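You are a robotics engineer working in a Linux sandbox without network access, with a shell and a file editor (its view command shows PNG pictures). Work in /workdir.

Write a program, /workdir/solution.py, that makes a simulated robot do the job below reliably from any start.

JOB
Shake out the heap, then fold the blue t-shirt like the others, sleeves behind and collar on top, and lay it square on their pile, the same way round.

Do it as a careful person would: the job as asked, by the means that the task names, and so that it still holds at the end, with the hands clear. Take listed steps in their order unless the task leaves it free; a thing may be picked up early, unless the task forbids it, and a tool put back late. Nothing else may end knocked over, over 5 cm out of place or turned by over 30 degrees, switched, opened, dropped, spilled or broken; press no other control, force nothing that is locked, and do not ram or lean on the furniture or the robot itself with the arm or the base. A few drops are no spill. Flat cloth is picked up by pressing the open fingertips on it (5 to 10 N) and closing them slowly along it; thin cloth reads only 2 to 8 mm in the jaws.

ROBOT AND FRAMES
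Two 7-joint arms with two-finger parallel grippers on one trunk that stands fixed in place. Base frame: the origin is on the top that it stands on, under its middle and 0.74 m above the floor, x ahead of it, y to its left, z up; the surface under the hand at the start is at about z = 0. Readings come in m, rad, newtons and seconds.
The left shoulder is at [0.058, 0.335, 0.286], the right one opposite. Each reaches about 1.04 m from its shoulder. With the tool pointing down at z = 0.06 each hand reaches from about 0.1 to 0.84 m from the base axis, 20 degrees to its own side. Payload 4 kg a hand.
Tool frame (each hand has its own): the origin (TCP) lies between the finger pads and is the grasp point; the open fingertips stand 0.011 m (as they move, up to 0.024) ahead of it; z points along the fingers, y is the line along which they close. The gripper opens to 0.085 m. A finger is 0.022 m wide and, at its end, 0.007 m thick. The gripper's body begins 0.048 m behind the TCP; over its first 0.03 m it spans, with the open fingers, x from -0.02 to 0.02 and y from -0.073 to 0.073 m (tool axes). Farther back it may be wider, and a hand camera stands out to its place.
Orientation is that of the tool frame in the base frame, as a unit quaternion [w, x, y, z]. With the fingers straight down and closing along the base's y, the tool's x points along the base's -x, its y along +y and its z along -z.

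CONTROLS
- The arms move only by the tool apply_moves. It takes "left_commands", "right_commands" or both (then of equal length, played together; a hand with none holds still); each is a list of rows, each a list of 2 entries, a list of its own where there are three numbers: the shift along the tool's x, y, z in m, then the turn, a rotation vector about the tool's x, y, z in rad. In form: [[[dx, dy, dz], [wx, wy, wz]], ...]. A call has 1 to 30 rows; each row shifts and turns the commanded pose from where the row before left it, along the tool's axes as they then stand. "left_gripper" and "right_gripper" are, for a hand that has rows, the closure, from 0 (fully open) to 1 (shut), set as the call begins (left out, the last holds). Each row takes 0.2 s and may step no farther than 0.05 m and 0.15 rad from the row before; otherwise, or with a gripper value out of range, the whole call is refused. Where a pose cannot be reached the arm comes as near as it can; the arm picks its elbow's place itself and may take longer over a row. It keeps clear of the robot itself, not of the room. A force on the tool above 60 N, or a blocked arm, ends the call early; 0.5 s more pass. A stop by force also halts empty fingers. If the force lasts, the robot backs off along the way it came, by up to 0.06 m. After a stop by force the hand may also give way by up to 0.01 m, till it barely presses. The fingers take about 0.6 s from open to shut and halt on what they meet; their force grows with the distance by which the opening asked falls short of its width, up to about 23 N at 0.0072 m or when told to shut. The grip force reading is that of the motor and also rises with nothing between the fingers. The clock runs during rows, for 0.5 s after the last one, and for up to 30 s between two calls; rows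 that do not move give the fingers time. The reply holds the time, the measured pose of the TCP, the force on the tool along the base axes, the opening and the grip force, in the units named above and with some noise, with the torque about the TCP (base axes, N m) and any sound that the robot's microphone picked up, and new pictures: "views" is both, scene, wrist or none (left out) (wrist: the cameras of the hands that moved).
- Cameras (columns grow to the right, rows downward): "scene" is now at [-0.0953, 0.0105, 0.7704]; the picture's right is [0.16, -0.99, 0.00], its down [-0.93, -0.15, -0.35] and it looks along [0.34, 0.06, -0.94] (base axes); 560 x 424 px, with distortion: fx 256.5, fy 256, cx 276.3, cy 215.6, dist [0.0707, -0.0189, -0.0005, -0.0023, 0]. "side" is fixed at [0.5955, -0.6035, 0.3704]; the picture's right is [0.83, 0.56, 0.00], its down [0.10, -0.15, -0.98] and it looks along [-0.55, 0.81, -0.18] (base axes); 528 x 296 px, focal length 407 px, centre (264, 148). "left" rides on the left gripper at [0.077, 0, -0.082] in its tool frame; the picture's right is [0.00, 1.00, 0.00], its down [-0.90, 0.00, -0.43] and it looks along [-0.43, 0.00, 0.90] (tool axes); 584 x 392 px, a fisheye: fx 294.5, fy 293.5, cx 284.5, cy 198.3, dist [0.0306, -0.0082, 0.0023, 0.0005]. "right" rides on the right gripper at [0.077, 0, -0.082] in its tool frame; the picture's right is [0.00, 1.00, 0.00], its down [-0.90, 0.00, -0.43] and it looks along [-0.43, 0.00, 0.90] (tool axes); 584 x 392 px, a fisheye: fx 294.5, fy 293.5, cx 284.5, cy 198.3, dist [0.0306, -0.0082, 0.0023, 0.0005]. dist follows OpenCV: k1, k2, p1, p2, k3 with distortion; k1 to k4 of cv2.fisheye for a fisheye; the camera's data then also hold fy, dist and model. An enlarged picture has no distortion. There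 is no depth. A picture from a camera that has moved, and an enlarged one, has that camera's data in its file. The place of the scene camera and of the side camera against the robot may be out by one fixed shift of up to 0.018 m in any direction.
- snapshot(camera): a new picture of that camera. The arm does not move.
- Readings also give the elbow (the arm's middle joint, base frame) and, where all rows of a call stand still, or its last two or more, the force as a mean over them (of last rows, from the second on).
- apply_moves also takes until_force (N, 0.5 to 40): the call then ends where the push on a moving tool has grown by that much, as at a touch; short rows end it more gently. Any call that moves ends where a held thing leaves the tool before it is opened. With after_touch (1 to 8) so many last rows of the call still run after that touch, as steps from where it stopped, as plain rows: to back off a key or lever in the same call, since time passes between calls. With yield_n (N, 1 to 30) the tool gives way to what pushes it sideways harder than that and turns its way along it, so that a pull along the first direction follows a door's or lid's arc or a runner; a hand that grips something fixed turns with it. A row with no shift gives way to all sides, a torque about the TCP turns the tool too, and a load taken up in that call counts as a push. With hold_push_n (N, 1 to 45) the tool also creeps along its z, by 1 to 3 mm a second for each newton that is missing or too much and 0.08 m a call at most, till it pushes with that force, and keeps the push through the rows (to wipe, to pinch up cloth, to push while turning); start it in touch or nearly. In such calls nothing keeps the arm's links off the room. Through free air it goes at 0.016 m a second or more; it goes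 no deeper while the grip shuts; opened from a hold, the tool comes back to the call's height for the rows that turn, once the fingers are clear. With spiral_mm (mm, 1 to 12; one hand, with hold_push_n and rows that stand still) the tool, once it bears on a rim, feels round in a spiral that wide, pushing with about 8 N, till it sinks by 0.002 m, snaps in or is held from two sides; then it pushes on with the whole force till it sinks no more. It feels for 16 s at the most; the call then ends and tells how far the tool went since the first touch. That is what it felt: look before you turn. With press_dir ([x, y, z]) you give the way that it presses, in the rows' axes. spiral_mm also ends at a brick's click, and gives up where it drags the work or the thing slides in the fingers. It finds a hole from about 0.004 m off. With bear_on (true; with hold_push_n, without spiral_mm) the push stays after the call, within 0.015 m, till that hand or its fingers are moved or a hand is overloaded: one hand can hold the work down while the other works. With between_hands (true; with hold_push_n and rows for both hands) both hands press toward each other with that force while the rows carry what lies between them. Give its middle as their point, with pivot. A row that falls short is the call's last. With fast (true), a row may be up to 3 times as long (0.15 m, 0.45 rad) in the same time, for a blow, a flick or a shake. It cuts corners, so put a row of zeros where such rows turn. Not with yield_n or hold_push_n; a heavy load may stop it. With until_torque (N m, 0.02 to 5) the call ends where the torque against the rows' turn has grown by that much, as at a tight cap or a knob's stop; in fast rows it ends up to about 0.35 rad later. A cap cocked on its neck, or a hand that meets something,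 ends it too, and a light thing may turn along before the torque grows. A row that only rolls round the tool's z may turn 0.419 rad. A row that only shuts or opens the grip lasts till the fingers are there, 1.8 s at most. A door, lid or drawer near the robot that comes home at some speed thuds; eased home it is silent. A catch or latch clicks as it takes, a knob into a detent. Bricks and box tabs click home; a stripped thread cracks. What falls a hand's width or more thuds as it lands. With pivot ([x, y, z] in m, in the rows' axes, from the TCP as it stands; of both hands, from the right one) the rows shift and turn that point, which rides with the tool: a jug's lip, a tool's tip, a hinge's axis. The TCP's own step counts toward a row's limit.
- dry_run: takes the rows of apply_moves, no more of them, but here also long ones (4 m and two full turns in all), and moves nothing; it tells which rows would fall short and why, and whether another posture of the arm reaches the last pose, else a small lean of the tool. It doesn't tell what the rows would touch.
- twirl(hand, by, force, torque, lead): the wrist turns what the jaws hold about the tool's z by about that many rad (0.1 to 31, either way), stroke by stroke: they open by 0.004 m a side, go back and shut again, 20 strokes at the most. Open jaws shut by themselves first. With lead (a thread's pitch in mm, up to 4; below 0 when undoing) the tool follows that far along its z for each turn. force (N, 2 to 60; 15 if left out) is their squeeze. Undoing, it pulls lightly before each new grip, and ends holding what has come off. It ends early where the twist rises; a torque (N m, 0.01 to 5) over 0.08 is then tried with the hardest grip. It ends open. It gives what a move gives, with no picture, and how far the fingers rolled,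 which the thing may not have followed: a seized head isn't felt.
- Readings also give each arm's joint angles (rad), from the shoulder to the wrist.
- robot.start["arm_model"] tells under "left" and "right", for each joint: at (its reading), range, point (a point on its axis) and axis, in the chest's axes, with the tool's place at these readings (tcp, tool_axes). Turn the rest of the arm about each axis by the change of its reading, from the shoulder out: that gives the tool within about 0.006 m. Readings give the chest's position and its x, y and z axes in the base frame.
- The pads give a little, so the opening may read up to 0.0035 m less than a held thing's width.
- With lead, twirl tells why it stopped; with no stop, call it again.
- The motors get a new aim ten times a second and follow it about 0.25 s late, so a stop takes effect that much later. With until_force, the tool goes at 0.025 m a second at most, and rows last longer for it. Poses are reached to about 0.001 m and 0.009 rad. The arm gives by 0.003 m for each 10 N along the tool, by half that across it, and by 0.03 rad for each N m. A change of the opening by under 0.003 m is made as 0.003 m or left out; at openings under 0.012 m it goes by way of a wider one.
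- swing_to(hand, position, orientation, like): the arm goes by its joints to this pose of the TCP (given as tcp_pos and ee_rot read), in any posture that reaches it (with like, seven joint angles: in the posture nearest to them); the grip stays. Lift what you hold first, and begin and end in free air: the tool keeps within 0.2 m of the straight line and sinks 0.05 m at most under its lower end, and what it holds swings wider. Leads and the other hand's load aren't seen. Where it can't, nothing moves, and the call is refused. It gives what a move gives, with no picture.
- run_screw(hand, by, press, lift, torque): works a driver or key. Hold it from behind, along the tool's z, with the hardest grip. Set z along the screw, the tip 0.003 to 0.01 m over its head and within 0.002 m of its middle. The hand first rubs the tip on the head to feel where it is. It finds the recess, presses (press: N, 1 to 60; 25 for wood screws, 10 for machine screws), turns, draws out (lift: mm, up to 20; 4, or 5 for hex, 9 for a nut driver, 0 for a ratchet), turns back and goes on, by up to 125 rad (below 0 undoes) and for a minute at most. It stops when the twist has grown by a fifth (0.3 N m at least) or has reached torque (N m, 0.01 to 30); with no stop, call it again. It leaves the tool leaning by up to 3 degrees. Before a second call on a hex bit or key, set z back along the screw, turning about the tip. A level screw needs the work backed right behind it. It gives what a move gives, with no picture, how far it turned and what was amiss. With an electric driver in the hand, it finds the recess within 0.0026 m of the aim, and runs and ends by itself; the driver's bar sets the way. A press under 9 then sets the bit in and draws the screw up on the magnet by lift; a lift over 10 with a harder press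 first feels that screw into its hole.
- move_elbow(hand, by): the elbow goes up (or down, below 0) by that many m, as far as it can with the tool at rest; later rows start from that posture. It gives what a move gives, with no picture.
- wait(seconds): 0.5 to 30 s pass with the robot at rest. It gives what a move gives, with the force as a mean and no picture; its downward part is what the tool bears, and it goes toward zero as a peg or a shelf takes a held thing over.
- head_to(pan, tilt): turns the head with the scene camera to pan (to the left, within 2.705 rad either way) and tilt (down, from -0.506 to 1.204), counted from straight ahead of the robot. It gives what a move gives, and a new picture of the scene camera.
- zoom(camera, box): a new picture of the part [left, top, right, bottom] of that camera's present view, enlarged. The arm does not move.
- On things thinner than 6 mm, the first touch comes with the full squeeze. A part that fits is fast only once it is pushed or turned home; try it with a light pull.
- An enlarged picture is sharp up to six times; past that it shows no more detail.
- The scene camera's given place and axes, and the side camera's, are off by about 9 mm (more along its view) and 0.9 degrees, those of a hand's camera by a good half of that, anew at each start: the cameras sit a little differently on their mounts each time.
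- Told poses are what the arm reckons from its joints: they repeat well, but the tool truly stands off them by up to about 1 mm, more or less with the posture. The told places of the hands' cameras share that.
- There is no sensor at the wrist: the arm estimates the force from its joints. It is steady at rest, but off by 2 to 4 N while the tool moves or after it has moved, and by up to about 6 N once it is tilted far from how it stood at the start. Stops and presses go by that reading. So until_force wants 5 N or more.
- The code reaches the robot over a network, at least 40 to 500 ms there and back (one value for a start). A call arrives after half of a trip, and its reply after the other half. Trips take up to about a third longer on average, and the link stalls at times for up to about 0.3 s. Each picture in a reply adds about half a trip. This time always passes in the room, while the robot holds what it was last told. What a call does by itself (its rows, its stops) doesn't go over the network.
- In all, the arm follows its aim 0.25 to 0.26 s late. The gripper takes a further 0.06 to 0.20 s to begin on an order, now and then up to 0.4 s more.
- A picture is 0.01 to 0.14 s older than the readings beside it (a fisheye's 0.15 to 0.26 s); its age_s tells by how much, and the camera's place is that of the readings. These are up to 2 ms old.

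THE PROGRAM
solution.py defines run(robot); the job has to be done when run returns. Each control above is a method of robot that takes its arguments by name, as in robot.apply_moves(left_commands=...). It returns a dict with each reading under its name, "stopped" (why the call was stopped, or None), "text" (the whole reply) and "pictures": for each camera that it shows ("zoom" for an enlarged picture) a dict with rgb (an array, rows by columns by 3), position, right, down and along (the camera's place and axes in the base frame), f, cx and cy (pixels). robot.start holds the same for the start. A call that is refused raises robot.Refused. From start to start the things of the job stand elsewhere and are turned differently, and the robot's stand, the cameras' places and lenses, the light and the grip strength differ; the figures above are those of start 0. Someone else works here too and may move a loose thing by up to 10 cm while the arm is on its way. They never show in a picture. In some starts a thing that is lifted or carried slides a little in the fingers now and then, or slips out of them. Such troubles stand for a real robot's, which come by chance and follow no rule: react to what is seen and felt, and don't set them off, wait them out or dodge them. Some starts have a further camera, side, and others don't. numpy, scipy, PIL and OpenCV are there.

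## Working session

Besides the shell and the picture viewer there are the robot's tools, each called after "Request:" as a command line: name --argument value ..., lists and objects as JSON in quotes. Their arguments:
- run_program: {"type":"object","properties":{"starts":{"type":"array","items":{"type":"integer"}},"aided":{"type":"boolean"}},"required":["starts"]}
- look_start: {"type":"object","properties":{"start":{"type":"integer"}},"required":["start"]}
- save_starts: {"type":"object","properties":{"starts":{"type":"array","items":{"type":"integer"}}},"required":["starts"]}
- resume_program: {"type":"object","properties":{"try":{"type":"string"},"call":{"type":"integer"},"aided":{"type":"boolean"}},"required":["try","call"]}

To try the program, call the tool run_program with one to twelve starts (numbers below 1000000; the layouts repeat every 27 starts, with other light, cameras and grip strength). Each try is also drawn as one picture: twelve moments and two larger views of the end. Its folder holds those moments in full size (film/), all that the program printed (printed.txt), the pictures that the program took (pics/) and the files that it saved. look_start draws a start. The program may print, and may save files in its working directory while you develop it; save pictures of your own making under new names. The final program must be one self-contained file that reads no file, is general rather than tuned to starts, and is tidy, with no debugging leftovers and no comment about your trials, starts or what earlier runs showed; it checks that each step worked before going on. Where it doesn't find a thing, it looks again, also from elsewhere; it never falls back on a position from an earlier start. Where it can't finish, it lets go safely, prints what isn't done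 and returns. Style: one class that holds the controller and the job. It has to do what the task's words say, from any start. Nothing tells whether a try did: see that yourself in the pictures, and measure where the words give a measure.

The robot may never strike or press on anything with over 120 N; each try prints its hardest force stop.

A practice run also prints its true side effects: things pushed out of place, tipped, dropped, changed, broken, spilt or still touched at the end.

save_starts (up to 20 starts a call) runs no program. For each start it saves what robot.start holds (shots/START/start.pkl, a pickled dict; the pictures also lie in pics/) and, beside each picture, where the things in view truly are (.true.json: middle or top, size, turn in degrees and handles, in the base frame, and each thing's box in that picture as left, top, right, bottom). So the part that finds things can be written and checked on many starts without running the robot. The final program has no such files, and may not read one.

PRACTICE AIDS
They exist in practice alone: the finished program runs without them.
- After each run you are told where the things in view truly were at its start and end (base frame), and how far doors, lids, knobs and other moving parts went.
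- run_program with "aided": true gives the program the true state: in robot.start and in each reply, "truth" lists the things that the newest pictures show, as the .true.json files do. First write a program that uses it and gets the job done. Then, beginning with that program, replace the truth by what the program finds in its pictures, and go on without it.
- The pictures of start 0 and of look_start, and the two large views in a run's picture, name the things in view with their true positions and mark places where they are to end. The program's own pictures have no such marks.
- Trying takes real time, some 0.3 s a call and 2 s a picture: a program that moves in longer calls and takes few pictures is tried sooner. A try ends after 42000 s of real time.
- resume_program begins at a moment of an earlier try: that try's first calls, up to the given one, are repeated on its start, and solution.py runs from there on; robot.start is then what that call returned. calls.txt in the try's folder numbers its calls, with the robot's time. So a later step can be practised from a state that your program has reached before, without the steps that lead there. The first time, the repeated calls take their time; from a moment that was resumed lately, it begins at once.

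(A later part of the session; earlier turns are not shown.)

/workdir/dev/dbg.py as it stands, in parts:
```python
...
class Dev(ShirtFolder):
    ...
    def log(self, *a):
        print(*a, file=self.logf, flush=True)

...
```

```bash
cd /workdir/runs; ls -d 011*; for s in 011_*; do echo "== $s"; ls $s | tr '\n' ' '; echo; [ -f $s/log.txt ] && tail -n 400 $s/log.txt | grep -vE "^(Traceback|  File|    [a-z~^])" | awk '/STEP shake_by_hem/{f=1} f' | cut -c1-190 | head -75; done
```

```text
011_start100
011_start54
011_start56
011_start57
011_start58
011_start62
== 011_start100
log.txt look01.pkl look02.pkl pics printed.txt self.pkl solution.py 
  STEP shake_by_hem
  PLAN cost 10 strain 0.6 handicap 0 hanging_plan of 4 0.4s clear {'smooth': 8}
56 swing_to[] swing<set_out<pinch clock 169.9 real 10/1891 
     l tip [0.3303, 0.5404, 0.2297] yaw/lean [4.81, -0.04, -0.1] F [0.0, -0.1, -0.7] gap 0.02 0.0 [0.0, 0.1, 0.7, 2.0, 0.0, 1.0, -1.0]
57 swing_to[] swing<set_out<pinch clock 173.4 real 8/1899 
     r tip [0.3301, -0.5403, 0.2296] yaw/lean [2.12, -0.0, 0.1] F [-0.5, 0.8, -2.0] gap 0.0196 0.0 [-0.1, 0.1, 0.5, 2.0, 0.0, 1.0, -0.4]
58 apply_moves[11] follow<follow<set_out clock 176.5 real 7/1906 
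     l tip [0.2376, 0.1448, 0.1485] yaw/lean [3.43, 0.03, 0.09] F [-1.2, 0.6, -0.4] gap 0.0381 0.0 [0.7, 0.1, -0.0, 2.3, -0.1, 0.7, -0.9]
     r tip [0.3154, -0.1127, 0.1515] yaw/lean [3.42, 0.01, -0.05] F [0.0, 0.5, 0.2] gap 0.0385 0.1 [0.6, 0.2, -0.1, 2.1, -0.1, 0.8, -0.3]
59 apply_moves[3] follow<follow<pinch clock 177.9 real 5/1911 
     l tip [0.2396, 0.1446, 0.0402] yaw/lean [3.42, 0.09, 0.03] F [-0.3, 0.1, -0.6] gap 0.0381 0.0 [0.7, 0.4, -0.0, 2.4, -0.2, 0.4, -0.8]
     r tip [0.3155, -0.1142, 0.0402] yaw/lean [3.42, 0.09, 0.02] F [1.1, 1.4, -0.8] gap 0.0385 0.0 [0.6, 0.5, -0.0, 2.1, -0.0, 0.6, -0.4]
60 apply_moves[2] follow<follow<pinch clock 179.0 real 9/1920 
     l tip [0.2394, 0.1449, 0.0067] yaw/lean [3.43, 0.09, 0.03] F [1.2, -0.3, -1.3] gap 0.0381 0.0 [0.7, 0.5, -0.1, 2.4, -0.2, 0.2, -0.8]
     r tip [0.3153, -0.1129, 0.0063] yaw/lean [3.42, 0.1, 0.03] F [-0.4, 1.4, -0.9] gap 0.0385 0.0 [0.6, 0.6, -0.0, 2.1, -0.0, 0.5, -0.4]
     T ([[0.216, 0.154, 0.003], [0.304, -0.135, 0.01], [0.568, -0.137, 0.001], [0.413, 0.237, 0.01]], [0.385, 0.025, 0.002], 0.63, 0.033)
61 apply_moves[3] pinch<hang_up<shake_by_hem clock 180.2 real 24/1944 
     l tip [0.2395, 0.1445, 0.0012] yaw/lean [3.43, 0.08, 0.03] F [-0.9, 0.1, 9.5] gap 0.0385 1.1 [0.7, 0.6, -0.1, 2.4, -0.2, 0.2, -0.8]
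     r tip [0.3152, -0.1121, 0.001] yaw/lean [3.42, 0.09, 0.02] F [-1.5, 1.6, 8.9] gap 0.0387 1.7 [0.6, 0.6, -0.0, 2.1, -0.0, 0.5, -0.4]
     T ([[0.215, 0.154, 0.002], [0.304, -0.135, 0.005], [0.568, -0.137, 0.001], [0.413, 0.237, 0.01]], [0.385, 0.025, 0.002], 0.63, 0.033)
62 apply_moves[2] pinch<hang_up<shake_by_hem clock 183.1 real 71/2015 
     l tip [0.2401, 0.1426, 0.0029] yaw/lean [3.43, 0.08, 0.03] F [-0.2, -1.1, 6.5] gap 0.004 43.9 [0.6, 0.6, -0.1, 2.4, -0.2, 0.2, -0.8]
     r tip [0.3154, -0.1103, 0.0029] yaw/lean [3.43, 0.09, 0.02] F [0.3, 4.9, 5.4] gap 0.0033 43.5 [0.6, 0.6, -0.1, 2.1, -0.0, 0.5, -0.4]
     T ([[0.221, 0.138, 0.002], [0.302, -0.122, 0.002], [0.568, -0.138, 0.001], [0.412, 0.237, 0.01]], [0.384, 0.023, 0.002], 0.6, 0.034)
63 apply_moves[12] follow<follow<hang_up clock 186.3 real 183/2198 
     l tip [0.3858, 0.1589, 0.4663] yaw/lean [3.17, -0.25, 0.19] F [-0.5, -1.4, -1.2] gap 0.004 44.0 [0.5, -0.1, 0.1, 1.4, -0.1, 1.5, -0.5]
     r tip [0.3879, -0.1054, 0.4662] yaw/lean [3.16, -0.19, -0.24] F [-0.1, 3.3, -2.8] gap 0.0033 43.5 [0.5, -0.0, 0.0, 1.3, -0.1, 1.5, -0.5]
     T ([[0.368, 0.158, 0.46], [0.373, -0.112, 0.46], [0.402, -0.126, 0.147], [0.454, 0.227, 0.19]], [0.423, 0.04, 0.088], 0.21, 0.485)
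  MISS 0.005 drift 0.06 {'left': [0.5, -0.1, 0.1, 1.4, -0.1, 1.5, -0.5], 'right': [0.6, -0.0, 0.1, 1.3, -0.1, 1.5, -0.5]}
64 apply_moves[12] hang_up<shake_by_hem<fold_and_stack clock 187.8 real 152/2350 STOP stopped in row 2 (left hand): the force on the tool changed by as much as was asked; the commanded pose 
     l tip [0.3852, 0.1679, 0.4663] yaw/lean [3.16, -0.25, 0.2] F [-0.3, -4.3, -2.4] gap 0.004 43.9 [0.5, -0.1, 0.1, 1.4, -0.1, 1.5, -0.5]
     r tip [0.3865, -0.113, 0.4658] yaw/lean [3.17, -0.18, -0.25] F [0.1, 5.8, -0.3] gap 0.0033 43.9 [0.5, -0.0, 0.0, 1.3, -0.1, 1.5, -0.5]
     T ([[0.367, 0.167, 0.46], [0.372, -0.12, 0.459], [0.382, -0.131, 0.15], [0.386, 0.225, 0.187]], [0.394, 0.043, 0.09], 0.17, 0.485)
65 apply_moves[8] hang_up<shake_by_hem<fold_and_stack clock 190.0 real 235/2585 
     l tip [0.3858, 0.1624, 0.4659] yaw/lean [3.16, -0.25, 0.19] F [-1.3, -1.9, -1.9] gap 0.004 43.9 [0.5, -0.1, 0.1, 1.4, -0.1, 1.5, -0.5]
     r tip [0.3876, -0.1081, 0.4648] yaw/lean [3.16, -0.18, -0.25] F [0.3, 4.7, 0.3] gap 0.0033 43.5 [0.5, -0.0, 0.0, 1.3, -0.1, 1.5, -0.5]
     T ([[0.368, 0.162, 0.459], [0.373, -0.114, 0.459], [0.38, -0.137, 0.148], [0.402, 0.228, 0.18]], [0.378, 0.048, 0.085], 0.15, 0.485)
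66 snapshot[] picture<print_shows<shake_by_hem clock None real 20/2605 
     T ([[0.368, 0.161, 0.459], [0.373, -0.114, 0.459], [0.399, -0.118, 0.145], [0.433, 0.237, 0.183]], [0.413, 0.048, 0.084], 0.19, 0.485)
  PLAN cost 35 strain 4.2 handicap -24 lay_out of 5 1.1s clear {'rlean': '13@7', 'smooth': 17}
== 011_start54
log.txt look01.pkl look02.pkl pics printed.txt self.pkl solution.py 
  STEP shake_by_hem
  PLAN cost 11 strain 0.5 handicap 0 hanging_plan of 4 0.4s clear {'smooth': 9}
56 swing_to[] swing<set_out<pinch clock 179.1 real 12/1944 
     l tip [0.3299, 0.54, 0.2299] yaw/lean [4.36, -0.01, -0.11] F [0.7, 0.8, -2.1] gap 0.02 0.0 [0.0, 0.1, 0.6, 2.0, 0.0, 1.0, -0.6]
57 swing_to[] swing<set_out<pinch clock 183.1 real 9/1953 
     r tip [0.3301, -0.5402, 0.2297] yaw/lean [1.5, -0.05, 0.1] F [-0.1, 1.0, -0.8] gap 0.0197 0.0 [-0.2, 0.1, 0.4, 2.0, 0.0, 1.0, -1.0]
58 apply_moves[14] follow<follow<set_out clock 187.5 real 11/1965 
     l tip [0.265, 0.0998, 0.1498] yaw/lean [2.93, 0.02, 0.06] F [0.1, 0.3, -0.3] gap 0.038 0.1 [0.7, 0.2, -0.1, 2.2, -0.1, 0.8, -0.5]
     r tip [0.2067, -0.1608, 0.1497] yaw/lean [2.92, 0.06, -0.07] F [1.1, -0.4, -0.7] gap 0.0383 0.0 [0.4, 0.0, -0.3, 2.4, -0.1, 0.8, -0.8]
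59 apply_moves[3] follow<follow<pinch clock 189.8 real 6/1970 
     l tip [0.2642, 0.1, 0.0404] yaw/lean [2.92, 0.1, -0.02] F [0.5, 0.2, -0.9] gap 0.038 0.0 [0.7, 0.5, -0.1, 2.2, -0.0, 0.5, -0.5]
     r tip [0.2065, -0.1605, 0.0398] yaw/lean [2.93, 0.16, -0.03] F [-0.2, -0.1, -1.1] gap 0.0383 0.1 [0.5, 0.4, -0.2, 2.4, -0.1, 0.4, -0.8]
60 apply_moves[2] follow<follow<pinch clock 191.3 real 10/1980 
     l tip [0.2647, 0.0999, 0.0057] yaw/lean [2.93, 0.11, -0.03] F [0.4, -0.4, 0.7] gap 0.038 0.2 [0.7, 0.6, -0.1, 2.2, -0.1, 0.4, -0.5]
     r tip [0.2078, -0.1613, 0.0061] yaw/lean [2.93, 0.19, -0.04] F [0.2, 0.4, -0.8] gap 0.0383 0.0 [0.5, 0.6, -0.2, 2.5, -0.1, 0.3, -0.7]
     T ([[0.185, -0.17, 0.002], [0.25, 0.116, 0.002], [0.511, 0.112, 0.014], [0.399, -0.227, 0.001]], [0.333, -0.017, 0.006], 0.59, 0.036)
61 apply_moves[3] pinch<hang_up<shake_by_hem clock 192.7 real 28/2009 
     l tip [0.2645, 0.0998, 0.0017] yaw/lean [2.93, 0.1, -0.02] F [0.5, -0.1, 5.0] gap 0.038 0.8 [0.7, 0.6, -0.1, 2.2, -0.1, 0.4, -0.5]
     r tip [0.2081, -0.1607, 0.0023] yaw/lean [2.93, 0.18, -0.04] F [2.0, -0.8, 7.5] gap 0.0389 0.4 [0.5, 0.6, -0.2, 2.5, -0.1, 0.2, -0.7]
     T ([[0.185, -0.17, 0.002], [0.25, 0.117, 0.002], [0.511, 0.112, 0.014], [0.399, -0.227, 0.001]], [0.333, -0.017, 0.006], 0.59, 0.036)
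62 apply_moves[2] pinch<hang_up<shake_by_hem clock 198.8 real 467/2475 
     l tip [0.2643, 0.0979, 0.0029] yaw/lean [2.93, 0.1, -0.02] F [-1.1, -2.5, 6.3] gap 0.0049 18.5 [0.7, 0.6, -0.1, 2.2, -0.1, 0.4, -0.5]
     r tip [0.2075, -0.1597, 0.0038] yaw/lean [2.93, 0.17, -0.04] F [0.9, 0.4, 8.0] gap 0.0043 8.7 [0.5, 0.6, -0.2, 2.5, -0.1, 0.2, -0.7]
     T ([[0.186, -0.158, 0.004], [0.249, 0.106, 0.004], [0.511, 0.114, 0.014], [0.395, -0.229, 0.001]], [0.333, -0.015, 0.006], 0.57, 0.036)
63 apply_moves[12] follow<follow<hang_up clock 202.1 real 406/2881 
     l tip [0.3348, 0.0851, 0.467] yaw/lean [3.13, -0.17, 0.27] F [0.7, 1.1, -1.1] gap 0.0043 18.0 [0.6, -0.1, 0.0, 1.4, -0.1, 1.5, -0.6]
     r tip [0.3346, -0.1803, 0.4674] yaw/lean [3.12, -0.23, -0.18] F [-0.1, 0.4, -0.2] gap 0.0035 6.1 [0.4, -0.2, -0.0, 1.5, -0.1, 1.6, -0.5]
     T ([[0.314, -0.18, 0.458], [0.318, 0.089, 0.462], [0.346, 0.132, 0.159], [0.349, -0.224, 0.164]], [0.359, -0.036, 0.096], 0.19, 0.481)
64 apply_moves[12] hang_up<shake_by_hem<fold_and_stack clock 203.9 real 179/3060 STOP stopped in row 3 (left hand): the force on the tool changed by as much as was asked; the commanded pose 
     l tip [0.3348, 0.0967, 0.4666] yaw/lean [3.13, -0.17, 0.27] F [1.2, -3.7, -0.5] gap 0.0043 17.9 [0.6, -0.1, 0.0, 1.4, -0.1, 1.5, -0.6]
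     r tip [0.3342, -0.1897, 0.4663] yaw/lean [3.12, -0.22, -0.19] F [-0.5, 4.1, -1.3] gap 0.0035 7.7 [0.4, -0.2, 0.0, 1.5, -0.1, 1.6, -0.4]
     T ([[0.313, -0.19, 0.458], [0.318, 0.1, 0.462], [0.331, 0.123, 0.157], [0.334, -0.227, 0.159]], [0.351, -0.029, 0.096], 0.17, 0.481)
65 apply_moves[8] hang_up<shake_by_hem<fold_and_stack clock 206.4 real 275/3334 
     l tip [0.3349, 0.0912, 0.4669] yaw/lean [3.13, -0.17, 0.27] F [0.6, -2.0, -0.7] gap 0.0043 18.0 [0.6, -0.1, 0.0, 1.4, -0.1, 1.5, -0.6]
     r tip [0.335, -0.1853, 0.4673] yaw/lean [3.12, -0.23, -0.18] F [-0.8, 2.2, -1.7] gap 0.0035 6.8 [0.4, -0.2, -0.0, 1.5, -0.1, 1.6, -0.4]
     T ([[0.314, -0.185, 0.459], [0.318, 0.095, 0.462], [0.334, 0.136, 0.153], [0.325, -0.225, 0.156]], [0.347, -0.034, 0.09], 0.15, 0.481)
66 snapshot[] picture<print_shows<shake_by_hem clock None real 37/3371 
     T ([[0.314, -0.185, 0.458], [0.318, 0.095, 0.462], [0.36, 0.122, 0.151], [0.351, -0.206, 0.152]], [0.385, -0.035, 0.091], 0.22, 0.481)
  PLAN cost 45 strain 8.2 handicap 7 lay_out of 5 1.3s clear {'llean': '16@7', 'rlean': '5@3', 'smooth': 21}
== 011_start56
calls.txt film film.png log.txt look01.pkl look02.pkl pics printed.txt self.pkl solution.py 
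  STEP shake_by_hem
  PLAN cost 11 strain 0.6 handicap 0 hanging_plan of 4 0.4s clear {'smooth': 9}
57 swing_to[] swing<set_out<pinch clock 184.2 real 9/1995 
     l tip [0.3301, 0.5405, 0.2296] yaw/lean [5.61, -0.04, -0.1] F [0.9, 0.2, -0.8] gap 0.0196 0.0 [0.1, 0.1, 0.7, 2.0, 0.0, 1.0, -1.8]
58 swing_to[] swing<set_out<pinch clock 189.9 real 14/2010 
     r tip [0.3305, -0.54, 0.2299] yaw/lean [2.74, 0.06, 0.08] F [-1.3, 1.1, 1.1] gap 0.0203 0.0 [-0.2, 0.1, 0.5, 1.9, 0.0, 1.1, 0.2]
59 apply_moves[15] follow<follow<set_out clock 194.6 real 12/2022 
     l tip [0.2076, 0.0971, 0.1493] yaw/lean [4.07, 0.03, 0.11] F [-0.4, -0.8, -1.2] gap 0.0374 0.1 [0.8, 0.1, -0.1, 2.3, -0.1, 0.7, -1.7]
     r tip [0.403, -0.0532, 0.1498] yaw/lean [4.05, -0.03, -0.04] F [-0.3, 0.9, 0.2] gap 0.0385 0.0 [0.6, 0.4, -0.1, 1.8, 0.1, 0.9, 0.2]
60 apply_moves[3] follow<follow<pinch clock 196.8 real 6/2028 
     l tip [0.2086, 0.0975, 0.0402] yaw/lean [4.06, 0.02, 0.04] F [0.9, -0.2, -1.2] gap 0.0374 0.0 [1.0, 0.4, 0.0, 2.4, -0.1, 0.3, -1.7]
     r tip [0.4024, -0.053, 0.0407] yaw/lean [4.06, 0.03, 0.04] F [-0.9, 0.9, 0.9] gap 0.0385 0.1 [0.6, 0.7, -0.1, 1.8, 0.1, 0.7, 0.1]
61 apply_moves[2] follow<follow<pinch clock 198.3 real 13/2041 
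     l tip [0.2077, 0.0975, 0.006] yaw/lean [4.05, 0.01, 0.01] F [0.1, -0.9, 0.1] gap 0.0374 0.1 [1.0, 0.5, 0.0, 2.4, -0.2, 0.2, -1.7]
     r tip [0.4032, -0.053, 0.0064] yaw/lean [4.06, 0.05, 0.06] F [-0.5, 0.5, 2.3] gap 0.0385 0.0 [0.6, 0.7, -0.1, 1.8, 0.1, 0.7, 0.1]
     T ([[0.179, 0.102, 0.002], [0.41, -0.083, 0.007], [0.601, 0.047, 0.001], [0.292, 0.286, 0.012]], [0.367, 0.094, 0.002], 0.61, 0.027)
62 apply_moves[3] pinch<hang_up<shake_by_hem clock 199.8 real 94/2135 
     l tip [0.2076, 0.0976, 0.0014] yaw/lean [4.05, 0.01, 0.0] F [0.4, 1.3, 5.2] gap 0.0381 0.6 [1.0, 0.6, 0.0, 2.4, -0.2, 0.2, -1.7]
     r tip [0.4033, -0.053, 0.0019] yaw/lean [4.06, 0.05, 0.06] F [-1.0, 0.2, 2.7] gap 0.0385 0.3 [0.6, 0.8, -0.1, 1.8, 0.1, 0.7, 0.1]
     T ([[0.179, 0.102, 0.001], [0.411, -0.083, 0.004], [0.601, 0.047, 0.001], [0.292, 0.286, 0.012]], [0.367, 0.094, 0.002], 0.62, 0.027)
63 apply_moves[3] pinch<hang_up<shake_by_hem clock 201.4 real 145/2279 
     l tip [0.2076, 0.0976, 0.0013] yaw/lean [4.05, 0.01, 0.0] F [-0.1, 0.7, 6.2] gap 0.0381 0.6 [1.0, 0.6, 0.0, 2.4, -0.2, 0.2, -1.7]
     r tip [0.4036, -0.0531, 0.0014] yaw/lean [4.06, 0.05, 0.05] F [-1.7, 0.8, 5.8] gap 0.0385 0.5 [0.6, 0.8, -0.1, 1.8, 0.1, 0.7, 0.1]
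     T ([[0.179, 0.102, 0.001], [0.411, -0.084, 0.004], [0.601, 0.047, 0.001], [0.292, 0.286, 0.012]], [0.367, 0.094, 0.002], 0.62, 0.027)
64 apply_moves[2] pinch<hang_up<shake_by_hem clock 204.1 real 329/2608 
     l tip [0.2087, 0.0962, 0.003] yaw/lean [4.05, 0.01, 0.01] F [2.2, -1.1, 4.9] gap 0.0035 29.5 [1.0, 0.5, 0.0, 2.4, -0.2, 0.2, -1.7]
     r tip [0.403, -0.051, 0.0028] yaw/lean [4.06, 0.05, 0.05] F [-3.7, 3.3, 7.2] gap 0.0035 29.6 [0.6, 0.8, -0.1, 1.8, 0.1, 0.7, 0.1]
     T ([[0.193, 0.09, 0.001], [0.399, -0.073, 0.002], [0.601, 0.047, 0.001], [0.292, 0.285, 0.011]], [0.366, 0.092, 0.002], 0.58, 0.028)
65 apply_moves[12] follow<follow<hang_up clock 207.4 real 385/2994 
     l tip [0.3498, 0.1824, 0.4679] yaw/lean [3.22, -0.27, 0.16] F [0.3, -4.3, -3.2] gap 0.0035 29.7 [0.7, -0.2, 0.2, 1.5, 0.0, 1.5, -0.6]
     r tip [0.3496, -0.0642, 0.4691] yaw/lean [3.2, -0.1, -0.28] F [-0.3, 4.3, 0.9] gap 0.0035 30.0 [0.6, 0.0, -0.0, 1.3, -0.2, 1.6, -0.6]
     T ([[0.337, 0.179, 0.445], [0.331, -0.073, 0.457], [0.362, -0.109, 0.153], [0.414, 0.249, 0.171]], [0.357, 0.064, 0.085], 0.17, 0.483)
66 apply_moves[13] hang_up<shake_by_hem<fold_and_stack clock 209.1 real 150/3144 STOP stopped in row 2 (right hand): the force on the tool changed by as much as was asked; the commanded pose
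     l tip [0.3484, 0.1873, 0.468] yaw/lean [3.21, -0.28, 0.16] F [-1.1, -6.7, -2.3] gap 0.0035 30.0 [0.7, -0.2, 0.2, 1.5, 0.0, 1.5, -0.6]
     r tip [0.3487, -0.0675, 0.4698] yaw/lean [3.2, -0.1, -0.29] F [-1.3, 8.2, 1.4] gap 0.0035 29.5 [0.6, 0.0, 0.0, 1.3, -0.2, 1.6, -0.6]
     T ([[0.335, 0.184, 0.446], [0.33, -0.076, 0.458], [0.34, -0.105, 0.156], [0.379, 0.253, 0.169]], [0.349, 0.06, 0.086], 0.16, 0.483)
67 apply_moves[8] hang_up<shake_by_hem<fold_and_stack clock 211.6 real 278/3422 
     l tip [0.3492, 0.1833, 0.4682] yaw/lean [3.22, -0.28, 0.16] F [-0.1, -4.7, -1.5] gap 0.0035 29.9 [0.7, -0.2, 0.2, 1.5, 0.0, 1.5, -0.6]
     r tip [0.3491, -0.0635, 0.4691] yaw/lean [3.2, -0.1, -0.28] F [-1.3, 4.1, 1.5] gap 0.0035 29.4 [0.6, 0.0, -0.0, 1.3, -0.2, 1.6, -0.6]
     T ([[0.338, 0.176, 0.445], [0.33, -0.072, 0.457], [0.352, -0.11, 0.153], [0.36, 0.263, 0.155]], [0.328, 0.065, 0.084], 0.14, 0.483)
68 snapshot[] picture<print_shows<shake_by_hem clock None real 26/3448 
     T ([[0.338, 0.176, 0.445], [0.33, -0.072, 0.457], [0.363, -0.089, 0.151], [0.402, 0.26, 0.156]], [0.391, 0.065, 0.082], 0.2, 0.483)
  PLAN cost 50 strain 11.6 handicap -3 lay_out of 5 1.0s clear {'llean': '15@7', 'rlean': '11@7', 'smooth': 17}
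69 apply_moves REFUSED the controller broke the call off; the robot may have moved
['0.19/99/0.00/99 ends', '0.66/99/0.00/3 hem']
  SETBACK the controller broke the call off; the robot may have moved
70 apply_moves[2] park<park<trial clock 222.0 real 75/4119 
     l tip [0.1994, -0.072, 0.0276] yaw/lean [4.65, 0.04, -0.25] F [1.3, -0.1, -0.1] gap 0.0304 0.1 [1.3, 0.8, 0.1, 1.6, 0.0, 1.0, -2.8]
     T ([[0.198, -0.087, 0.002], [0.446, -0.129, 0.013], [0.514, 0.125, 0.001], [0.182, 0.212, 0.001]], [0.384, 0.293, 0.002], 0.85, 0.044)
< truncated lines 142-197 >
....001], [0.304, 0.131, 0.012]], [0.341, -0.084, 0.002], 0.59, 0.034)
64 apply_moves[12] follow<follow<hang_up clock 179.8 real 68/2024 
     l tip [0.3333, 0.0036, 0.4666] yaw/lean [3.19, -0.22, 0.24] F [-1.5, -3.3, -1.1] gap 0.004 6.5 [0.9, 0.0, -0.0, 1.3, 0.0, 1.5, -1.0]
     r tip [0.3315, -0.2661, 0.4682] yaw/lean [3.17, -0.19, -0.18] F [1.7, 3.6, 0.4] gap 0.0036 34.7 [0.1, -0.2, 0.1, 1.5, -0.2, 1.7, -0.1]
     T ([[0.309, 0.003, 0.462], [0.314, -0.268, 0.464], [0.37, -0.327, 0.169], [0.366, 0.065, 0.183]], [0.351, -0.137, 0.097], 0.2, 0.49)
65 apply_moves[12] hang_up<shake_by_hem<fold_and_stack clock 181.3 real 32/2056 STOP stopped in row 2 (left hand): the force on the tool changed by as much as was asked; the commanded pose n
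     l tip [0.3326, 0.0102, 0.4676] yaw/lean [3.18, -0.23, 0.26] F [-2.6, -7.0, -1.5] gap 0.004 6.8 [0.8, 0.0, -0.0, 1.3, 0.0, 1.5, -0.9]
     r tip [0.3311, -0.2719, 0.4683] yaw/lean [3.18, -0.19, -0.19] F [2.2, 6.5, -0.7] gap 0.0036 35.1 [0.1, -0.2, 0.1, 1.5, -0.2, 1.7, -0.0]
     T ([[0.309, 0.009, 0.462], [0.313, -0.274, 0.464], [0.337, -0.319, 0.17], [0.332, 0.063, 0.184]], [0.341, -0.133, 0.098], 0.18, 0.49)
66 apply_moves[8] hang_up<shake_by_hem<fold_and_stack clock 183.6 real 149/2205 
     l tip [0.3333, 0.0057, 0.4672] yaw/lean [3.19, -0.23, 0.25] F [-1.8, -2.9, -1.3] gap 0.004 6.6 [0.8, 0.0, -0.0, 1.3, 0.0, 1.5, -0.9]
     r tip [0.3318, -0.2675, 0.4681] yaw/lean [3.17, -0.19, -0.18] F [1.8, 2.8, 2.7] gap 0.0036 34.6 [0.1, -0.2, 0.1, 1.5, -0.2, 1.7, -0.1]
     T ([[0.31, 0.005, 0.462], [0.314, -0.269, 0.464], [0.339, -0.318, 0.164], [0.333, 0.071, 0.184]], [0.328, -0.13, 0.094], 0.17, 0.49)
67 snapshot[] picture<print_shows<shake_by_hem clock None real 10/2215 
     T ([[0.31, 0.005, 0.462], [0.314, -0.269, 0.464], [0.34, -0.305, 0.163], [0.346, 0.068, 0.181]], [0.351, -0.131, 0.093], 0.19, 0.49)
  PLAN cost 39 strain 6.2 handicap -7 lay_out of 5 1.7s clear {'rlean': '13@7', 'smooth': 18}
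== 011_start58
calls.txt film film.png log.txt look01.pkl look02.pkl pics printed.txt self.pkl solution.py 
  STEP shake_by_hem
  PLAN cost 10 strain 0.9 handicap 0 hanging_plan of 4 0.5s clear {'smooth': 8}
57 swing_to[] swing<set_out<pinch clock 182.5 real 34/1797 
     l tip [0.3298, 0.5393, 0.2301] yaw/lean [2.66, -0.0, -0.13] F [-0.2, -1.6, -1.8] gap 0.0196 0.0 [0.1, 0.1, 0.7, 2.0, 0.0, 1.0, 1.1]
58 swing_to[] swing<set_out<pinch clock 187.7 real 12/1809 
     r tip [0.3304, -0.5397, 0.2299] yaw/lean [2.95, 0.04, 0.08] F [-1.1, 1.4, 0.9] gap 0.0196 0.1 [-0.2, 0.1, 0.4, 1.9, 0.0, 1.1, 0.4]
59 apply_moves[15] follow<follow<set_out clock 192.2 real 10/1819 
     l tip [0.2007, 0.0327, 0.1493] yaw/lean [0.93, 0.01, 0.09] F [0.4, -0.5, 0.3] gap 0.0296 0.0 [1.1, 0.2, -0.0, 2.2, -0.1, 0.7, 1.2]
     r tip [0.4289, -0.1419, 0.1504] yaw/lean [4.05, -0.05, -0.02] F [0.1, 1.3, 0.8] gap 0.0304 0.0 [0.4, 0.4, -0.1, 1.9, 0.1, 0.9, 0.4]
60 apply_moves[3] follow<follow<pinch clock 193.5 real 5/1825 
     l tip [0.2035, 0.0311, 0.0398] yaw/lean [0.92, 0.01, 0.01] F [-0.9, 0.3, -1.5] gap 0.0296 0.1 [1.1, 0.5, -0.0, 2.2, -0.0, 0.4, 1.1]
     r tip [0.4296, -0.1408, 0.0403] yaw/lean [4.06, 0.03, 0.04] F [-0.5, -1.1, 1.1] gap 0.0304 0.1 [0.4, 0.6, -0.1, 1.9, 0.1, 0.7, 0.3]
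61 apply_moves[2] follow<follow<pinch clock 194.8 real 10/1834 
     l tip [0.204, 0.0317, 0.0071] yaw/lean [0.92, 0.0, 0.01] F [-0.4, 0.5, -0.6] gap 0.0296 0.1 [1.1, 0.6, -0.0, 2.2, 0.0, 0.3, 1.1]
     r tip [0.4293, -0.1406, 0.0078] yaw/lean [4.06, 0.04, 0.06] F [-0.5, -1.0, 0.5] gap 0.0304 0.1 [0.5, 0.7, -0.1, 1.9, 0.1, 0.6, 0.3]
     T ([[0.18, 0.022, 0.004], [0.423, -0.165, 0.009], [0.619, -0.023, 0.001], [0.307, 0.213, 0.015]], [0.394, 0.016, 0.002], 0.62, 0.028)
62 apply_moves[3] pinch<hang_up<shake_by_hem clock 196.2 real 28/1862 
     l tip [0.2042, 0.0314, 0.0017] yaw/lean [0.92, -0.0, 0.01] F [-0.9, 1.3, 6.4] gap 0.0296 0.2 [1.1, 0.6, -0.0, 2.2, 0.0, 0.3, 1.1]
     r tip [0.4293, -0.1408, 0.0025] yaw/lean [4.06, 0.04, 0.06] F [0.2, -1.6, 3.2] gap 0.0308 0.2 [0.5, 0.7, -0.1, 1.9, 0.1, 0.6, 0.3]
     T ([[0.176, 0.026, 0.001], [0.423, -0.165, 0.009], [0.619, -0.023, 0.001], [0.307, 0.213, 0.015]], [0.394, 0.016, 0.002], 0.62, 0.028)
63 apply_moves[3] pinch<hang_up<shake_by_hem clock 197.5 real 29/1891 
     l tip [0.2043, 0.0314, 0.0016] yaw/lean [0.92, -0.0, 0.01] F [-0.9, 1.5, 8.2] gap 0.0299 0.0 [1.1, 0.6, -0.0, 2.2, 0.0, 0.3, 1.1]
     r tip [0.4293, -0.1407, 0.0022] yaw/lean [4.06, 0.04, 0.05] F [0.1, -2.3, 7.2] gap 0.0308 0.5 [0.4, 0.7, -0.1, 1.9, 0.1, 0.6, 0.3]
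64 apply_moves[2] pinch<hang_up<shake_by_hem clock 203.4 real 185/2076 
     l tip [0.2055, 0.0296, 0.0025] yaw/lean [0.92, -0.0, 0.01] F [2.2, -0.4, 6.3] gap 0.006 8.4 [1.1, 0.6, -0.0, 2.2, 0.0, 0.3, 1.1]
     r tip [0.4288, -0.1391, 0.0031] yaw/lean [4.06, 0.04, 0.06] F [-2.3, 0.2, 7.1] gap 0.0024 19.8 [0.5, 0.7, -0.1, 1.9, 0.1, 0.6, 0.3]
     T ([[0.184, 0.021, 0.001], [0.418, -0.155, 0.011], [0.62, -0.023, 0.001], [0.307, 0.212, 0.015]], [0.394, 0.015, 0.002], 0.6, 0.028)
65 apply_moves[16] follow<follow<hang_up clock 207.3 real 369/2445 
     l tip [0.3812, 0.1187, 0.4669] yaw/lean [0.08, -0.3, 0.14] F [-0.7, -1.6, -0.9] gap 0.0044 5.2 [0.6, -0.1, -0.1, 1.4, 0.0, 1.5, 2.4]
     r tip [0.3822, -0.1634, 0.4671] yaw/lean [3.19, -0.13, -0.23] F [-0.7, 1.3, -1.9] gap 0.0024 19.7 [0.3, -0.0, 0.0, 1.3, -0.2, 1.6, -0.3]
     T ([[0.362, 0.124, 0.453], [0.362, -0.167, 0.47], [0.373, -0.192, 0.153], [0.396, 0.176, 0.167]], [0.409, -0.015, 0.08], 0.19, 0.48)
66 apply_moves[11] hang_up<shake_by_hem<fold_and_stack clock 209.1 real 175/2620 STOP stopped in row 3 (right hand): the force on the tool changed by as much as was asked; the commanded pose
     l tip [0.3802, 0.1299, 0.4671] yaw/lean [0.08, -0.3, 0.15] F [-0.5, -5.1, -0.7] gap 0.0041 19.0 [0.6, -0.1, -0.0, 1.4, 0.0, 1.5, 2.5]
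     r tip [0.3821, -0.1752, 0.4668] yaw/lean [3.2, -0.13, -0.24] F [-2.7, 7.4, -1.2] gap 0.0024 19.8 [0.3, -0.0, 0.1, 1.3, -0.2, 1.6, -0.3]
     T ([[0.361, 0.135, 0.453], [0.362, -0.178, 0.47], [0.391, -0.183, 0.152], [0.386, 0.176, 0.165]], [0.384, -0.016, 0.083], 0.17, 0.48)
67 apply_moves[8] hang_up<shake_by_hem<fold_and_stack clock 211.4 real 207/2827 
     l tip [0.3802, 0.1251, 0.4671] yaw/lean [0.08, -0.3, 0.15] F [0.7, -3.5, -1.6] gap 0.0036 20.5 [0.6, -0.1, -0.0, 1.4, 0.0, 1.5, 2.4]
     r tip [0.3825, -0.1707, 0.4667] yaw/lean [3.19, -0.13, -0.24] F [0.4, 4.5, 1.2] gap 0.0024 20.2 [0.3, -0.0, 0.0, 1.3, -0.2, 1.6, -0.3]
     T ([[0.361, 0.13, 0.453], [0.362, -0.174, 0.47], [0.389, -0.198, 0.15], [0.355, 0.18, 0.162]], [0.388, -0.013, 0.08], 0.15, 0.48)
68 snapshot[] picture<print_shows<shake_by_hem clock None real 28/2856 
     T ([[0.361, 0.13, 0.453], [0.362, -0.174, 0.47], [0.399, -0.175, 0.148], [0.393, 0.17, 0.157]], [0.425, -0.013, 0.079], 0.22, 0.48)
  PLAN cost 36 strain 5.5 handicap -24 lay_out of 5 1.2s clear {'llean': '4@7', 'rlean': '12@7', 'smooth': 17}
69 apply_moves REFUSED the controller broke the call off; the robot may have moved
['0.18/99/0.00/99 ends', '0.66/16/1.39/3 hem']
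  SETBACK the controller broke the call off; the robot may have moved
70 apply_moves[2] park<park<trial clock 219.7 real 104/3558 
     l tip [0.3086, 0.1071, 0.2438] yaw/lean [1.0, -0.07, -0.17] F [0.7, -0.9, -0.2] gap 0.0296 0.0 [0.7, 0.2, -0.2, 1.8, 0.2, 1.3, 1.2]
     T ([[0.432, -0.01, 0.003], [0.529, -0.093, 0.243], [0.644, -0.015, 0.001], [0.334, 0.104, 0.001]], [0.561, 0.169, 0.002], 0.49, 0.254)
71 apply_moves[2] park<park<trial clock 221.3 real 86/3644 
     r tip [0.5403, -0.0757, 0.2424] yaw/lean [4.12, -0.15, -0.23] F [0.0, 0.0, -0.5] gap 0.0304 0.0 [0.3, 0.4, -0.2, 1.5, -0.1, 1.0, 0.6]
     T ([[0.428, -0.009, 0.002], [0.551, -0.153, 0.001], [0.644, -0.015, 0.001], [0.334, 0.104, 0.001]], [0.561, 0.169, 0.002], 0.55, 0.061)
72 swing_to[] swing<park<park clock 225.7 real 44/3687 
     l tip [0.3302, 0.5393, 0.2302] yaw/lean [2.39, 0.0, 0.0] F [0.2, -0.7, -0.6] gap 0.0296 0.0 [-0.6, 0.1, 0.1, 1.9, -0.0, 1.1, 1.4]
73 swing_to[] swing<park<park clock 229.1 real 15/3702 
     r tip [0.331, -0.5391, 0.2303] yaw/lean [2.97, 0.0, -0.0] F [-0.1, -0.5, 1.3] gap 0.0304 0.0 [-0.6, 0.1, 0.0, 1.9, -0.0, 1.1, 0.5]
  PLAN cost 7 strain 0.1 handicap 0 basin_plan of 8 0.3s clear {'smooth': 6}
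74 swing_to[] swing<set_out<slide_basin clock 233.3 real 19/3722 
     r tip [0.3303, -0.5406, 0.2299] yaw/lean [4.02, -0.02, 0.02] F [-0.7, -1.1, 1.3] gap 0.0304 0.0 [-0.7, 0.1, -0.1, 1.9, 0.0, 1.1, 1.5]
75 apply_moves[4] follow<follow<set_out clock 235.0 real 7/3729 
     r tip [0.3413, -0.6078, 0.1354] yaw/lean [3.93, -0.0, -0.0] F [-1.4, -0.9, 1.7] gap 0.0503 0.1 [-0.8, 0.4, -0.1, 1.9, 0.0, 0.9, 1.5]
76 apply_moves[3] follow<follow<slide_basin clock 236.4 real 5/3734 
     r tip [0.3417, -0.6081, 0.0602] yaw/lean [3.93, -0.0, 0.0] F [-1.2, -0.7, 0.7] gap 0.0503 0.0 [-0.8, 0.5, -0.0, 2.0, 0.0, 0.6, 1.5]
77 apply_moves[1] slide_basin<restore_basin<trial clock 237.9 real 8/3742 
     r tip [0.342, -0.6085, 0.0606] yaw/lean [3.92, -0.0, 0.0] F [-1.1, -1.0, 0.9] gap 0.0041 16.8 [-0.8, 0.5, -0.0, 2.0, 0.0, 0.6, 1.5]
78 apply_moves[24] follow<follow<slide_basin clock 243.5 real 184/3927 
     r tip [0.6685, -0.1191, 0.0606] yaw/lean [3.99, 0.0, 0.0] F [-1.3, -1.4, 0.0] gap 0.0041 17.3 [0.3, 1.0, -0.0, 1.0, 0.0, 1.2, 0.5]
     T ([[0.649, 0.139, -0.144], [0.612, 0.262, -0.393], [0.549, 0.228, -0.308], [0.484, 0.197, 0.011]], [0.515, 0.245, -0.144], 0.15, 0.014)
79 apply_moves[19] follow<follow<slide_basin clock 248.6 real 133/4060 
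     r tip [0.3277, -0.5397, 0.229] yaw/lean [2.99, 0.15, -0.03] F [0.3, 0.9, 1.6] gap 0.0348 0.0 [-0.4, 0.2, 0.3, 1.8, -0.0, 1.3, 0.5]
     T ([[0.656, 0.254, -0.738], [0.538, 0.151, -0.738], [0.529, 0.168, -0.699], [0.772, 0.247, -0.73]], [0.708, 0.266, -0.711], 0.23, -0.655)
       ~~~~~~~~~~~~~~~~^^^
           ~~~~~~~~~~~^^^^^^^^^^^^^^^^^^^^^^^^^^^^^^^^^^^^^^^^^^^^^^^
           ~~~~~~~~~~~~^^
Refused: the controller broke the call off; the robot may have moved

== 011_start62
log.txt look01.pkl look02.pkl pics printed.txt self.pkl solution.py 
  STEP shake_by_hem
  PLAN cost 9 strain 0.6 handicap 0 hanging_plan of 4 0.5s clear {'smooth': 7}
57 swing_to[] swing<set_out<pinch clock 170.7 real 7/1821 
     l tip [0.3306, 0.54, 0.23] yaw/lean [5.53, -0.0, -0.09] F [-0.8, 0.0, 0.3] gap 0.02 0.0 [0.0, 0.1, 0.7, 2.0, -0.0, 1.0, -1.7]
58 swing_to[] swing<set_out<pinch clock 176.9 real 14/1835 
     r tip [0.3305, -0.5401, 0.2296] yaw/lean [2.88, 0.05, 0.07] F [-1.3, 1.3, 0.7] gap 0.0196 0.1 [-0.2, 0.1, 0.4, 1.9, 0.0, 1.1, 0.4]
59 apply_moves[15] follow<follow<set_out clock 180.7 real 9/1845 
     l tip [0.2504, 0.0374, 0.1497] yaw/lean [3.97, 0.02, 0.11] F [0.5, 1.6, -2.2] gap 0.038 0.0 [0.9, 0.2, -0.0, 2.1, -0.1, 0.7, -1.7]
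     r tip [0.4492, -0.1428, 0.1501] yaw/lean [3.96, -0.04, -0.02] F [-1.8, 0.0, 2.3] gap 0.0384 0.1 [0.3, 0.4, -0.1, 1.8, 0.1, 0.9, 0.3]
60 apply_moves[3] follow<follow<pinch clock 182.0 real 4/1849 
     l tip [0.2541, 0.0378, 0.0398] yaw/lean [3.97, 0.03, 0.03] F [1.4, 2.7, 0.9] gap 0.038 0.1 [1.0, 0.5, 0.0, 2.2, -0.1, 0.5, -1.7]
     r tip [0.4518, -0.1441, 0.0403] yaw/lean [3.98, 0.03, 0.03] F [-1.8, 0.3, 0.8] gap 0.0384 0.0 [0.4, 0.7, -0.1, 1.8, 0.1, 0.7, 0.3]
61 apply_moves[2] follow<follow<pinch clock 183.1 real 8/1857 
     l tip [0.2529, 0.0374, 0.0067] yaw/lean [3.97, 0.02, 0.03] F [1.2, 1.3, 1.0] gap 0.038 0.0 [1.0, 0.6, 0.0, 2.2, -0.1, 0.3, -1.7]
     r tip [0.4518, -0.1435, 0.0061] yaw/lean [3.97, 0.05, 0.05] F [0.3, 1.0, 1.0] gap 0.0384 0.0 [0.4, 0.7, -0.1, 1.8, 0.1, 0.7, 0.3]
62 apply_moves[3] pinch<hang_up<shake_by_hem clock 184.3 real 21/1877 
     l tip [0.2527, 0.0371, 0.0011] yaw/lean [3.97, 0.02, 0.03] F [0.9, 1.4, 2.6] gap 0.038 0.4 [1.0, 0.6, 0.0, 2.2, -0.1, 0.3, -1.7]
     r tip [0.4524, -0.144, 0.0009] yaw/lean [3.97, 0.05, 0.05] F [0.1, 1.9, 4.6] gap 0.0388 0.9 [0.4, 0.7, -0.1, 1.8, 0.1, 0.7, 0.3]
     T ([[0.442, -0.168, 0.002], [0.221, 0.042, 0.001], [0.362, 0.265, 0.012], [0.604, -0.021, 0.001]], [0.388, 0.036, 0.006], 0.6, 0.031)
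63 apply_moves[3] pinch<hang_up<shake_by_hem clock 185.6 real 25/1902 
     l tip [0.2528, 0.037, 0.0008] yaw/lean [3.97, 0.02, 0.03] F [0.1, 1.9, 7.7] gap 0.0384 1.2 [1.0, 0.6, 0.0, 2.2, -0.1, 0.3, -1.7]
     r tip [0.4524, -0.1438, 0.0007] yaw/lean [3.97, 0.05, 0.05] F [-0.7, 0.4, 7.8] gap 0.0388 0.6 [0.4, 0.7, -0.1, 1.8, 0.1, 0.7, 0.3]
     T ([[0.442, -0.168, 0.002], [0.222, 0.042, 0.001], [0.362, 0.265, 0.012], [0.604, -0.021, 0.001]], [0.388, 0.036, 0.006], 0.6, 0.031)
64 apply_moves[2] pinch<hang_up<shake_by_hem clock 191.4 real 149/2051 
     l tip [0.2552, 0.035, 0.0026] yaw/lean [3.97, 0.02, 0.03] F [1.7, -0.8, 6.8] gap 0.0044 7.5 [1.0, 0.6, 0.0, 2.2, -0.1, 0.3, -1.7]
     r tip [0.4519, -0.1426, 0.002] yaw/lean [3.97, 0.05, 0.05] F [-2.2, 3.6, 7.5] gap 0.004 9.5 [0.4, 0.7, -0.1, 1.8, 0.1, 0.7, 0.3]
     T ([[0.437, -0.164, 0.008], [0.235, 0.03, 0.001], [0.357, 0.264, 0.013], [0.604, -0.021, 0.001]], [0.387, 0.034, 0.006], 0.57, 0.031)
65 apply_moves[12] follow<follow<hang_up clock 194.4 real 251/2302 
     l tip [0.3787, 0.1142, 0.4673] yaw/lean [3.21, -0.25, 0.18] F [0.3, -1.5, -0.2] gap 0.0044 6.8 [0.6, -0.1, 0.0, 1.4, -0.0, 1.5, -0.7]
     r tip [0.3804, -0.1566, 0.4678] yaw/lean [3.2, -0.13, -0.24] F [-3.7, 4.9, 0.9] gap 0.0036 9.1 [0.3, -0.0, -0.0, 1.3, -0.2, 1.6, -0.3]
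     T ([[0.353, -0.161, 0.468], [0.364, 0.117, 0.452], [0.391, 0.165, 0.16], [0.37, -0.191, 0.168]], [0.4, -0.015, 0.099], 0.18, 0.485)
66 apply_moves[12] hang_up<shake_by_hem<fold_and_stack clock 196.0 real 139/2441 STOP stopped in row 3 (left hand): the force on the tool changed by as much as was asked; the commanded pose 
     l tip [0.3782, 0.1213, 0.468] yaw/lean [3.2, -0.26, 0.18] F [0.1, -6.2, -0.1] gap 0.0036 25.4 [0.6, -0.1, 0.0, 1.4, -0.0, 1.5, -0.7]
     r tip [0.3795, -0.1644, 0.4684] yaw/lean [3.21, -0.13, -0.26] F [-3.2, 7.8, -0.2] gap 0.0032 26.5 [0.3, -0.0, 0.0, 1.3, -0.2, 1.6, -0.3]
     T ([[0.353, -0.169, 0.468], [0.364, 0.125, 0.453], [0.364, 0.133, 0.153], [0.4, -0.221, 0.17]], [0.38, -0.028, 0.099], 0.16, 0.485)
67 apply_moves[8] hang_up<shake_by_hem<fold_and_stack clock 198.2 real 214/2655 
     l tip [0.3783, 0.1171, 0.4677] yaw/lean [3.21, -0.26, 0.18] F [0.0, -4.8, 0.6] gap 0.0036 25.3 [0.6, -0.1, 0.0, 1.4, -0.0, 1.5, -0.7]
     r tip [0.3806, -0.16, 0.4677] yaw/lean [3.2, -0.13, -0.24] F [-2.0, 6.3, 1.3] gap 0.0032 25.2 [0.3, -0.0, -0.0, 1.3, -0.2, 1.6, -0.3]
     T ([[0.353, -0.164, 0.468], [0.364, 0.121, 0.452], [0.37, 0.149, 0.151], [0.407, -0.212, 0.165]], [0.399, -0.033, 0.095], 0.15, 0.485)
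68 snapshot[] picture<print_shows<shake_by_hem clock None real 16/2671 
     T ([[0.353, -0.164, 0.468], [0.364, 0.121, 0.452], [0.396, 0.141, 0.148], [0.421, -0.204, 0.165]], [0.424, -0.032, 0.096], 0.19, 0.485)
  PLAN cost 43 strain 11.3 handicap -5 lay_out of 5 1.6s clear {'llean': '21@7', 'rlean': '4@7', 'smooth': 15}
```

```bash
cd /workdir/runs; cat > ../dev/cost.py <<'EOF'
import re,sys,glob,collections
for run in sys.argv[1:]:
    D=collections.OrderedDict()
    for n in sorted(glob.glob(f'/workdir/runs/{run}_start*/log.txt')):
        last=0; step=''
        for l in open(n):
            if 'STEP' in l: step=l.split()[-1][-5:]
            if l.startswith('  HEM') and run<'011': step=''
            m=re.match(r'(\d+) (\w+)\[(\d*)\] (\S*) clock (\S+) real (\d+)',l)
            if m and m[5]!='None':
                dt=float(m[5])-last; last=float(m[5])
                if int(m[6])>100: D.setdefault(step+' '+m[4],[]).append('%s:%.1f:%s'%(m[3],dt,m[6]))
    print(run)
    for k,v in D.items(): print('  ',k,' '.join(v))
EOF
python3 ../dev/cost.py 010 011; tail -5 010_start28/log.txt | cut -c1-200; cat 011_start56/calls.txt | sed -n 66,72p | cut -c1-200; uptime; nproc
```

```text
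010
    follow<follow<hang_up 12:3.1:149 16:4.0:140 12:3.6:143 12:3.1:150 12:3.0:108 12:3.4:116 14:4.2:153 12:3.8:102 12:3.1:144 16:4.5:153 12:3.0:127
    hang_up<shake_by_ends<trial 16:5.7:185 16:5.8:191 16:5.6:205 8:2.8:107 16:5.2:178 15:5.7:177 16:5.6:213
    follow<follow<lay_out 28:7.1:251 28:7.1:232 28:7.8:268 30:8.6:210 28:7.4:243 30:8.7:217 28:7.0:240 30:8.9:261 30:8.7:217 28:7.3:267 30:8.2:320 30:8.4:292
    pinch<hang_up<shake_by_ends 1:5.6:269 1:5.6:279 1:5.6:267 1:2.3:114
    follow<follow<slide_basin 15:3.6:128
    follow<follow<tuck 8:2.6:131 8:3.2:173
    follow<follow<stack 26:6.3:138 9:2.7:117 5:2.0:108 14:3.4:112 30:7.2:234 5:1.9:134 14:3.5:129 28:7.0:216
    turn_head<stack<trial :2.6:104
    hang_up<shake_by_hem<trial 8:2.9:101 8:2.1:117
    pinch<hang_up<shake_by_hem 1:5.7:209
    follow<follow<let_go 5:2.1:121
011
   _ends pinch<hang_up<shake_by_ends 2:5.8:429 3:1.5:106 2:6.0:390 2:1.7:108 2:2.6:218 3:1.4:108 2:2.8:203 2:5.8:377
   _ends follow<follow<hang_up 16:3.8:204 16:4.4:205 15:4.1:198 12:3.1:180 12:3.1:150 12:3.6:164
   _ends hang_up<shake_by_ends<fold_and_stack 15:5.7:218 8:3.7:128 16:6.2:221 8:3.1:112 15:5.6:227 8:3.1:109 16:5.7:253 8:2.9:114 16:5.7:238 15:5.8:209
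   _ends follow<follow<lay_out 28:7.8:281 28:7.2:246 26:7.2:427 28:7.4:291 27:7.4:277 28:7.2:253
   y_hem follow<follow<hang_up 12:3.2:183 12:3.3:406 12:3.3:385 16:3.9:369 12:3.0:251
   y_hem hang_up<shake_by_hem<fold_and_stack 12:1.5:152 8:2.2:235 12:1.8:179 8:2.5:275 13:1.7:150 8:2.5:278 8:2.3:149 11:1.8:175 8:2.3:207 12:1.6:139 8:2.2:214
   y_hem pinch<hang_up<shake_by_hem 2:6.1:467 3:1.6:145 2:2.7:329 2:5.8:138 2:5.9:185 2:5.8:149
   _ends follow<follow<pinch 2:2.3:156
   y_hem park<park<trial 5:3.1:105 2:8.3:104
   y_hem follow<follow<slide_basin 24:5.6:184 19:5.1:133
     T ([[0.423, -0.173, 0.005], [0.248, 0.046, 0.008], [0.396, 0.257, 0.013], [0.609, -0.072, 0.003]], [0.412, 0.018, 0.007], 0.61, 0.034)
61 apply_moves[3] pinch<hang_up<shake_by_hem clock 164.4 real 31/1442 
     l tip [0.4341, 0.2247, 0.005] yaw/lean [3.74, 0.06, 0.04] F [-0.9, -0.7, 3.4] gap 0.0264 0.3 [0.2, 0.7, -0.0, 2.0, -0.1, 0.5, -0.8]
     r tip [0.6318, -0.0646, 0.007] yaw/lean [3.74, 0.01, 0.0] F [-0.1, 0.3, 6.1] gap 0.0256 0.6 [0.4, 1.0, -0.0, 1.1, 0.0, 1.0, 0.1]
     T ([[0.423, -0.173, 0.005], [0.248, 0.046, 0.008], [0.396, 0.257, 0.011], [0.609, -0.072, 0.002]], [0.413, 0.018, 0.007], 0.61, 0.034)
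66 209.1 s apply_moves
67 211.6 s apply_moves
68 212.0 s snapshot
69 222.0 s apply_moves
70 225.1 s apply_moves
71 227.7 s swing_to
72 233.7 s swing_to
 05:52:03 up  8:36,  0 users,  load average: 0.26, 0.08, 0.02
2
```

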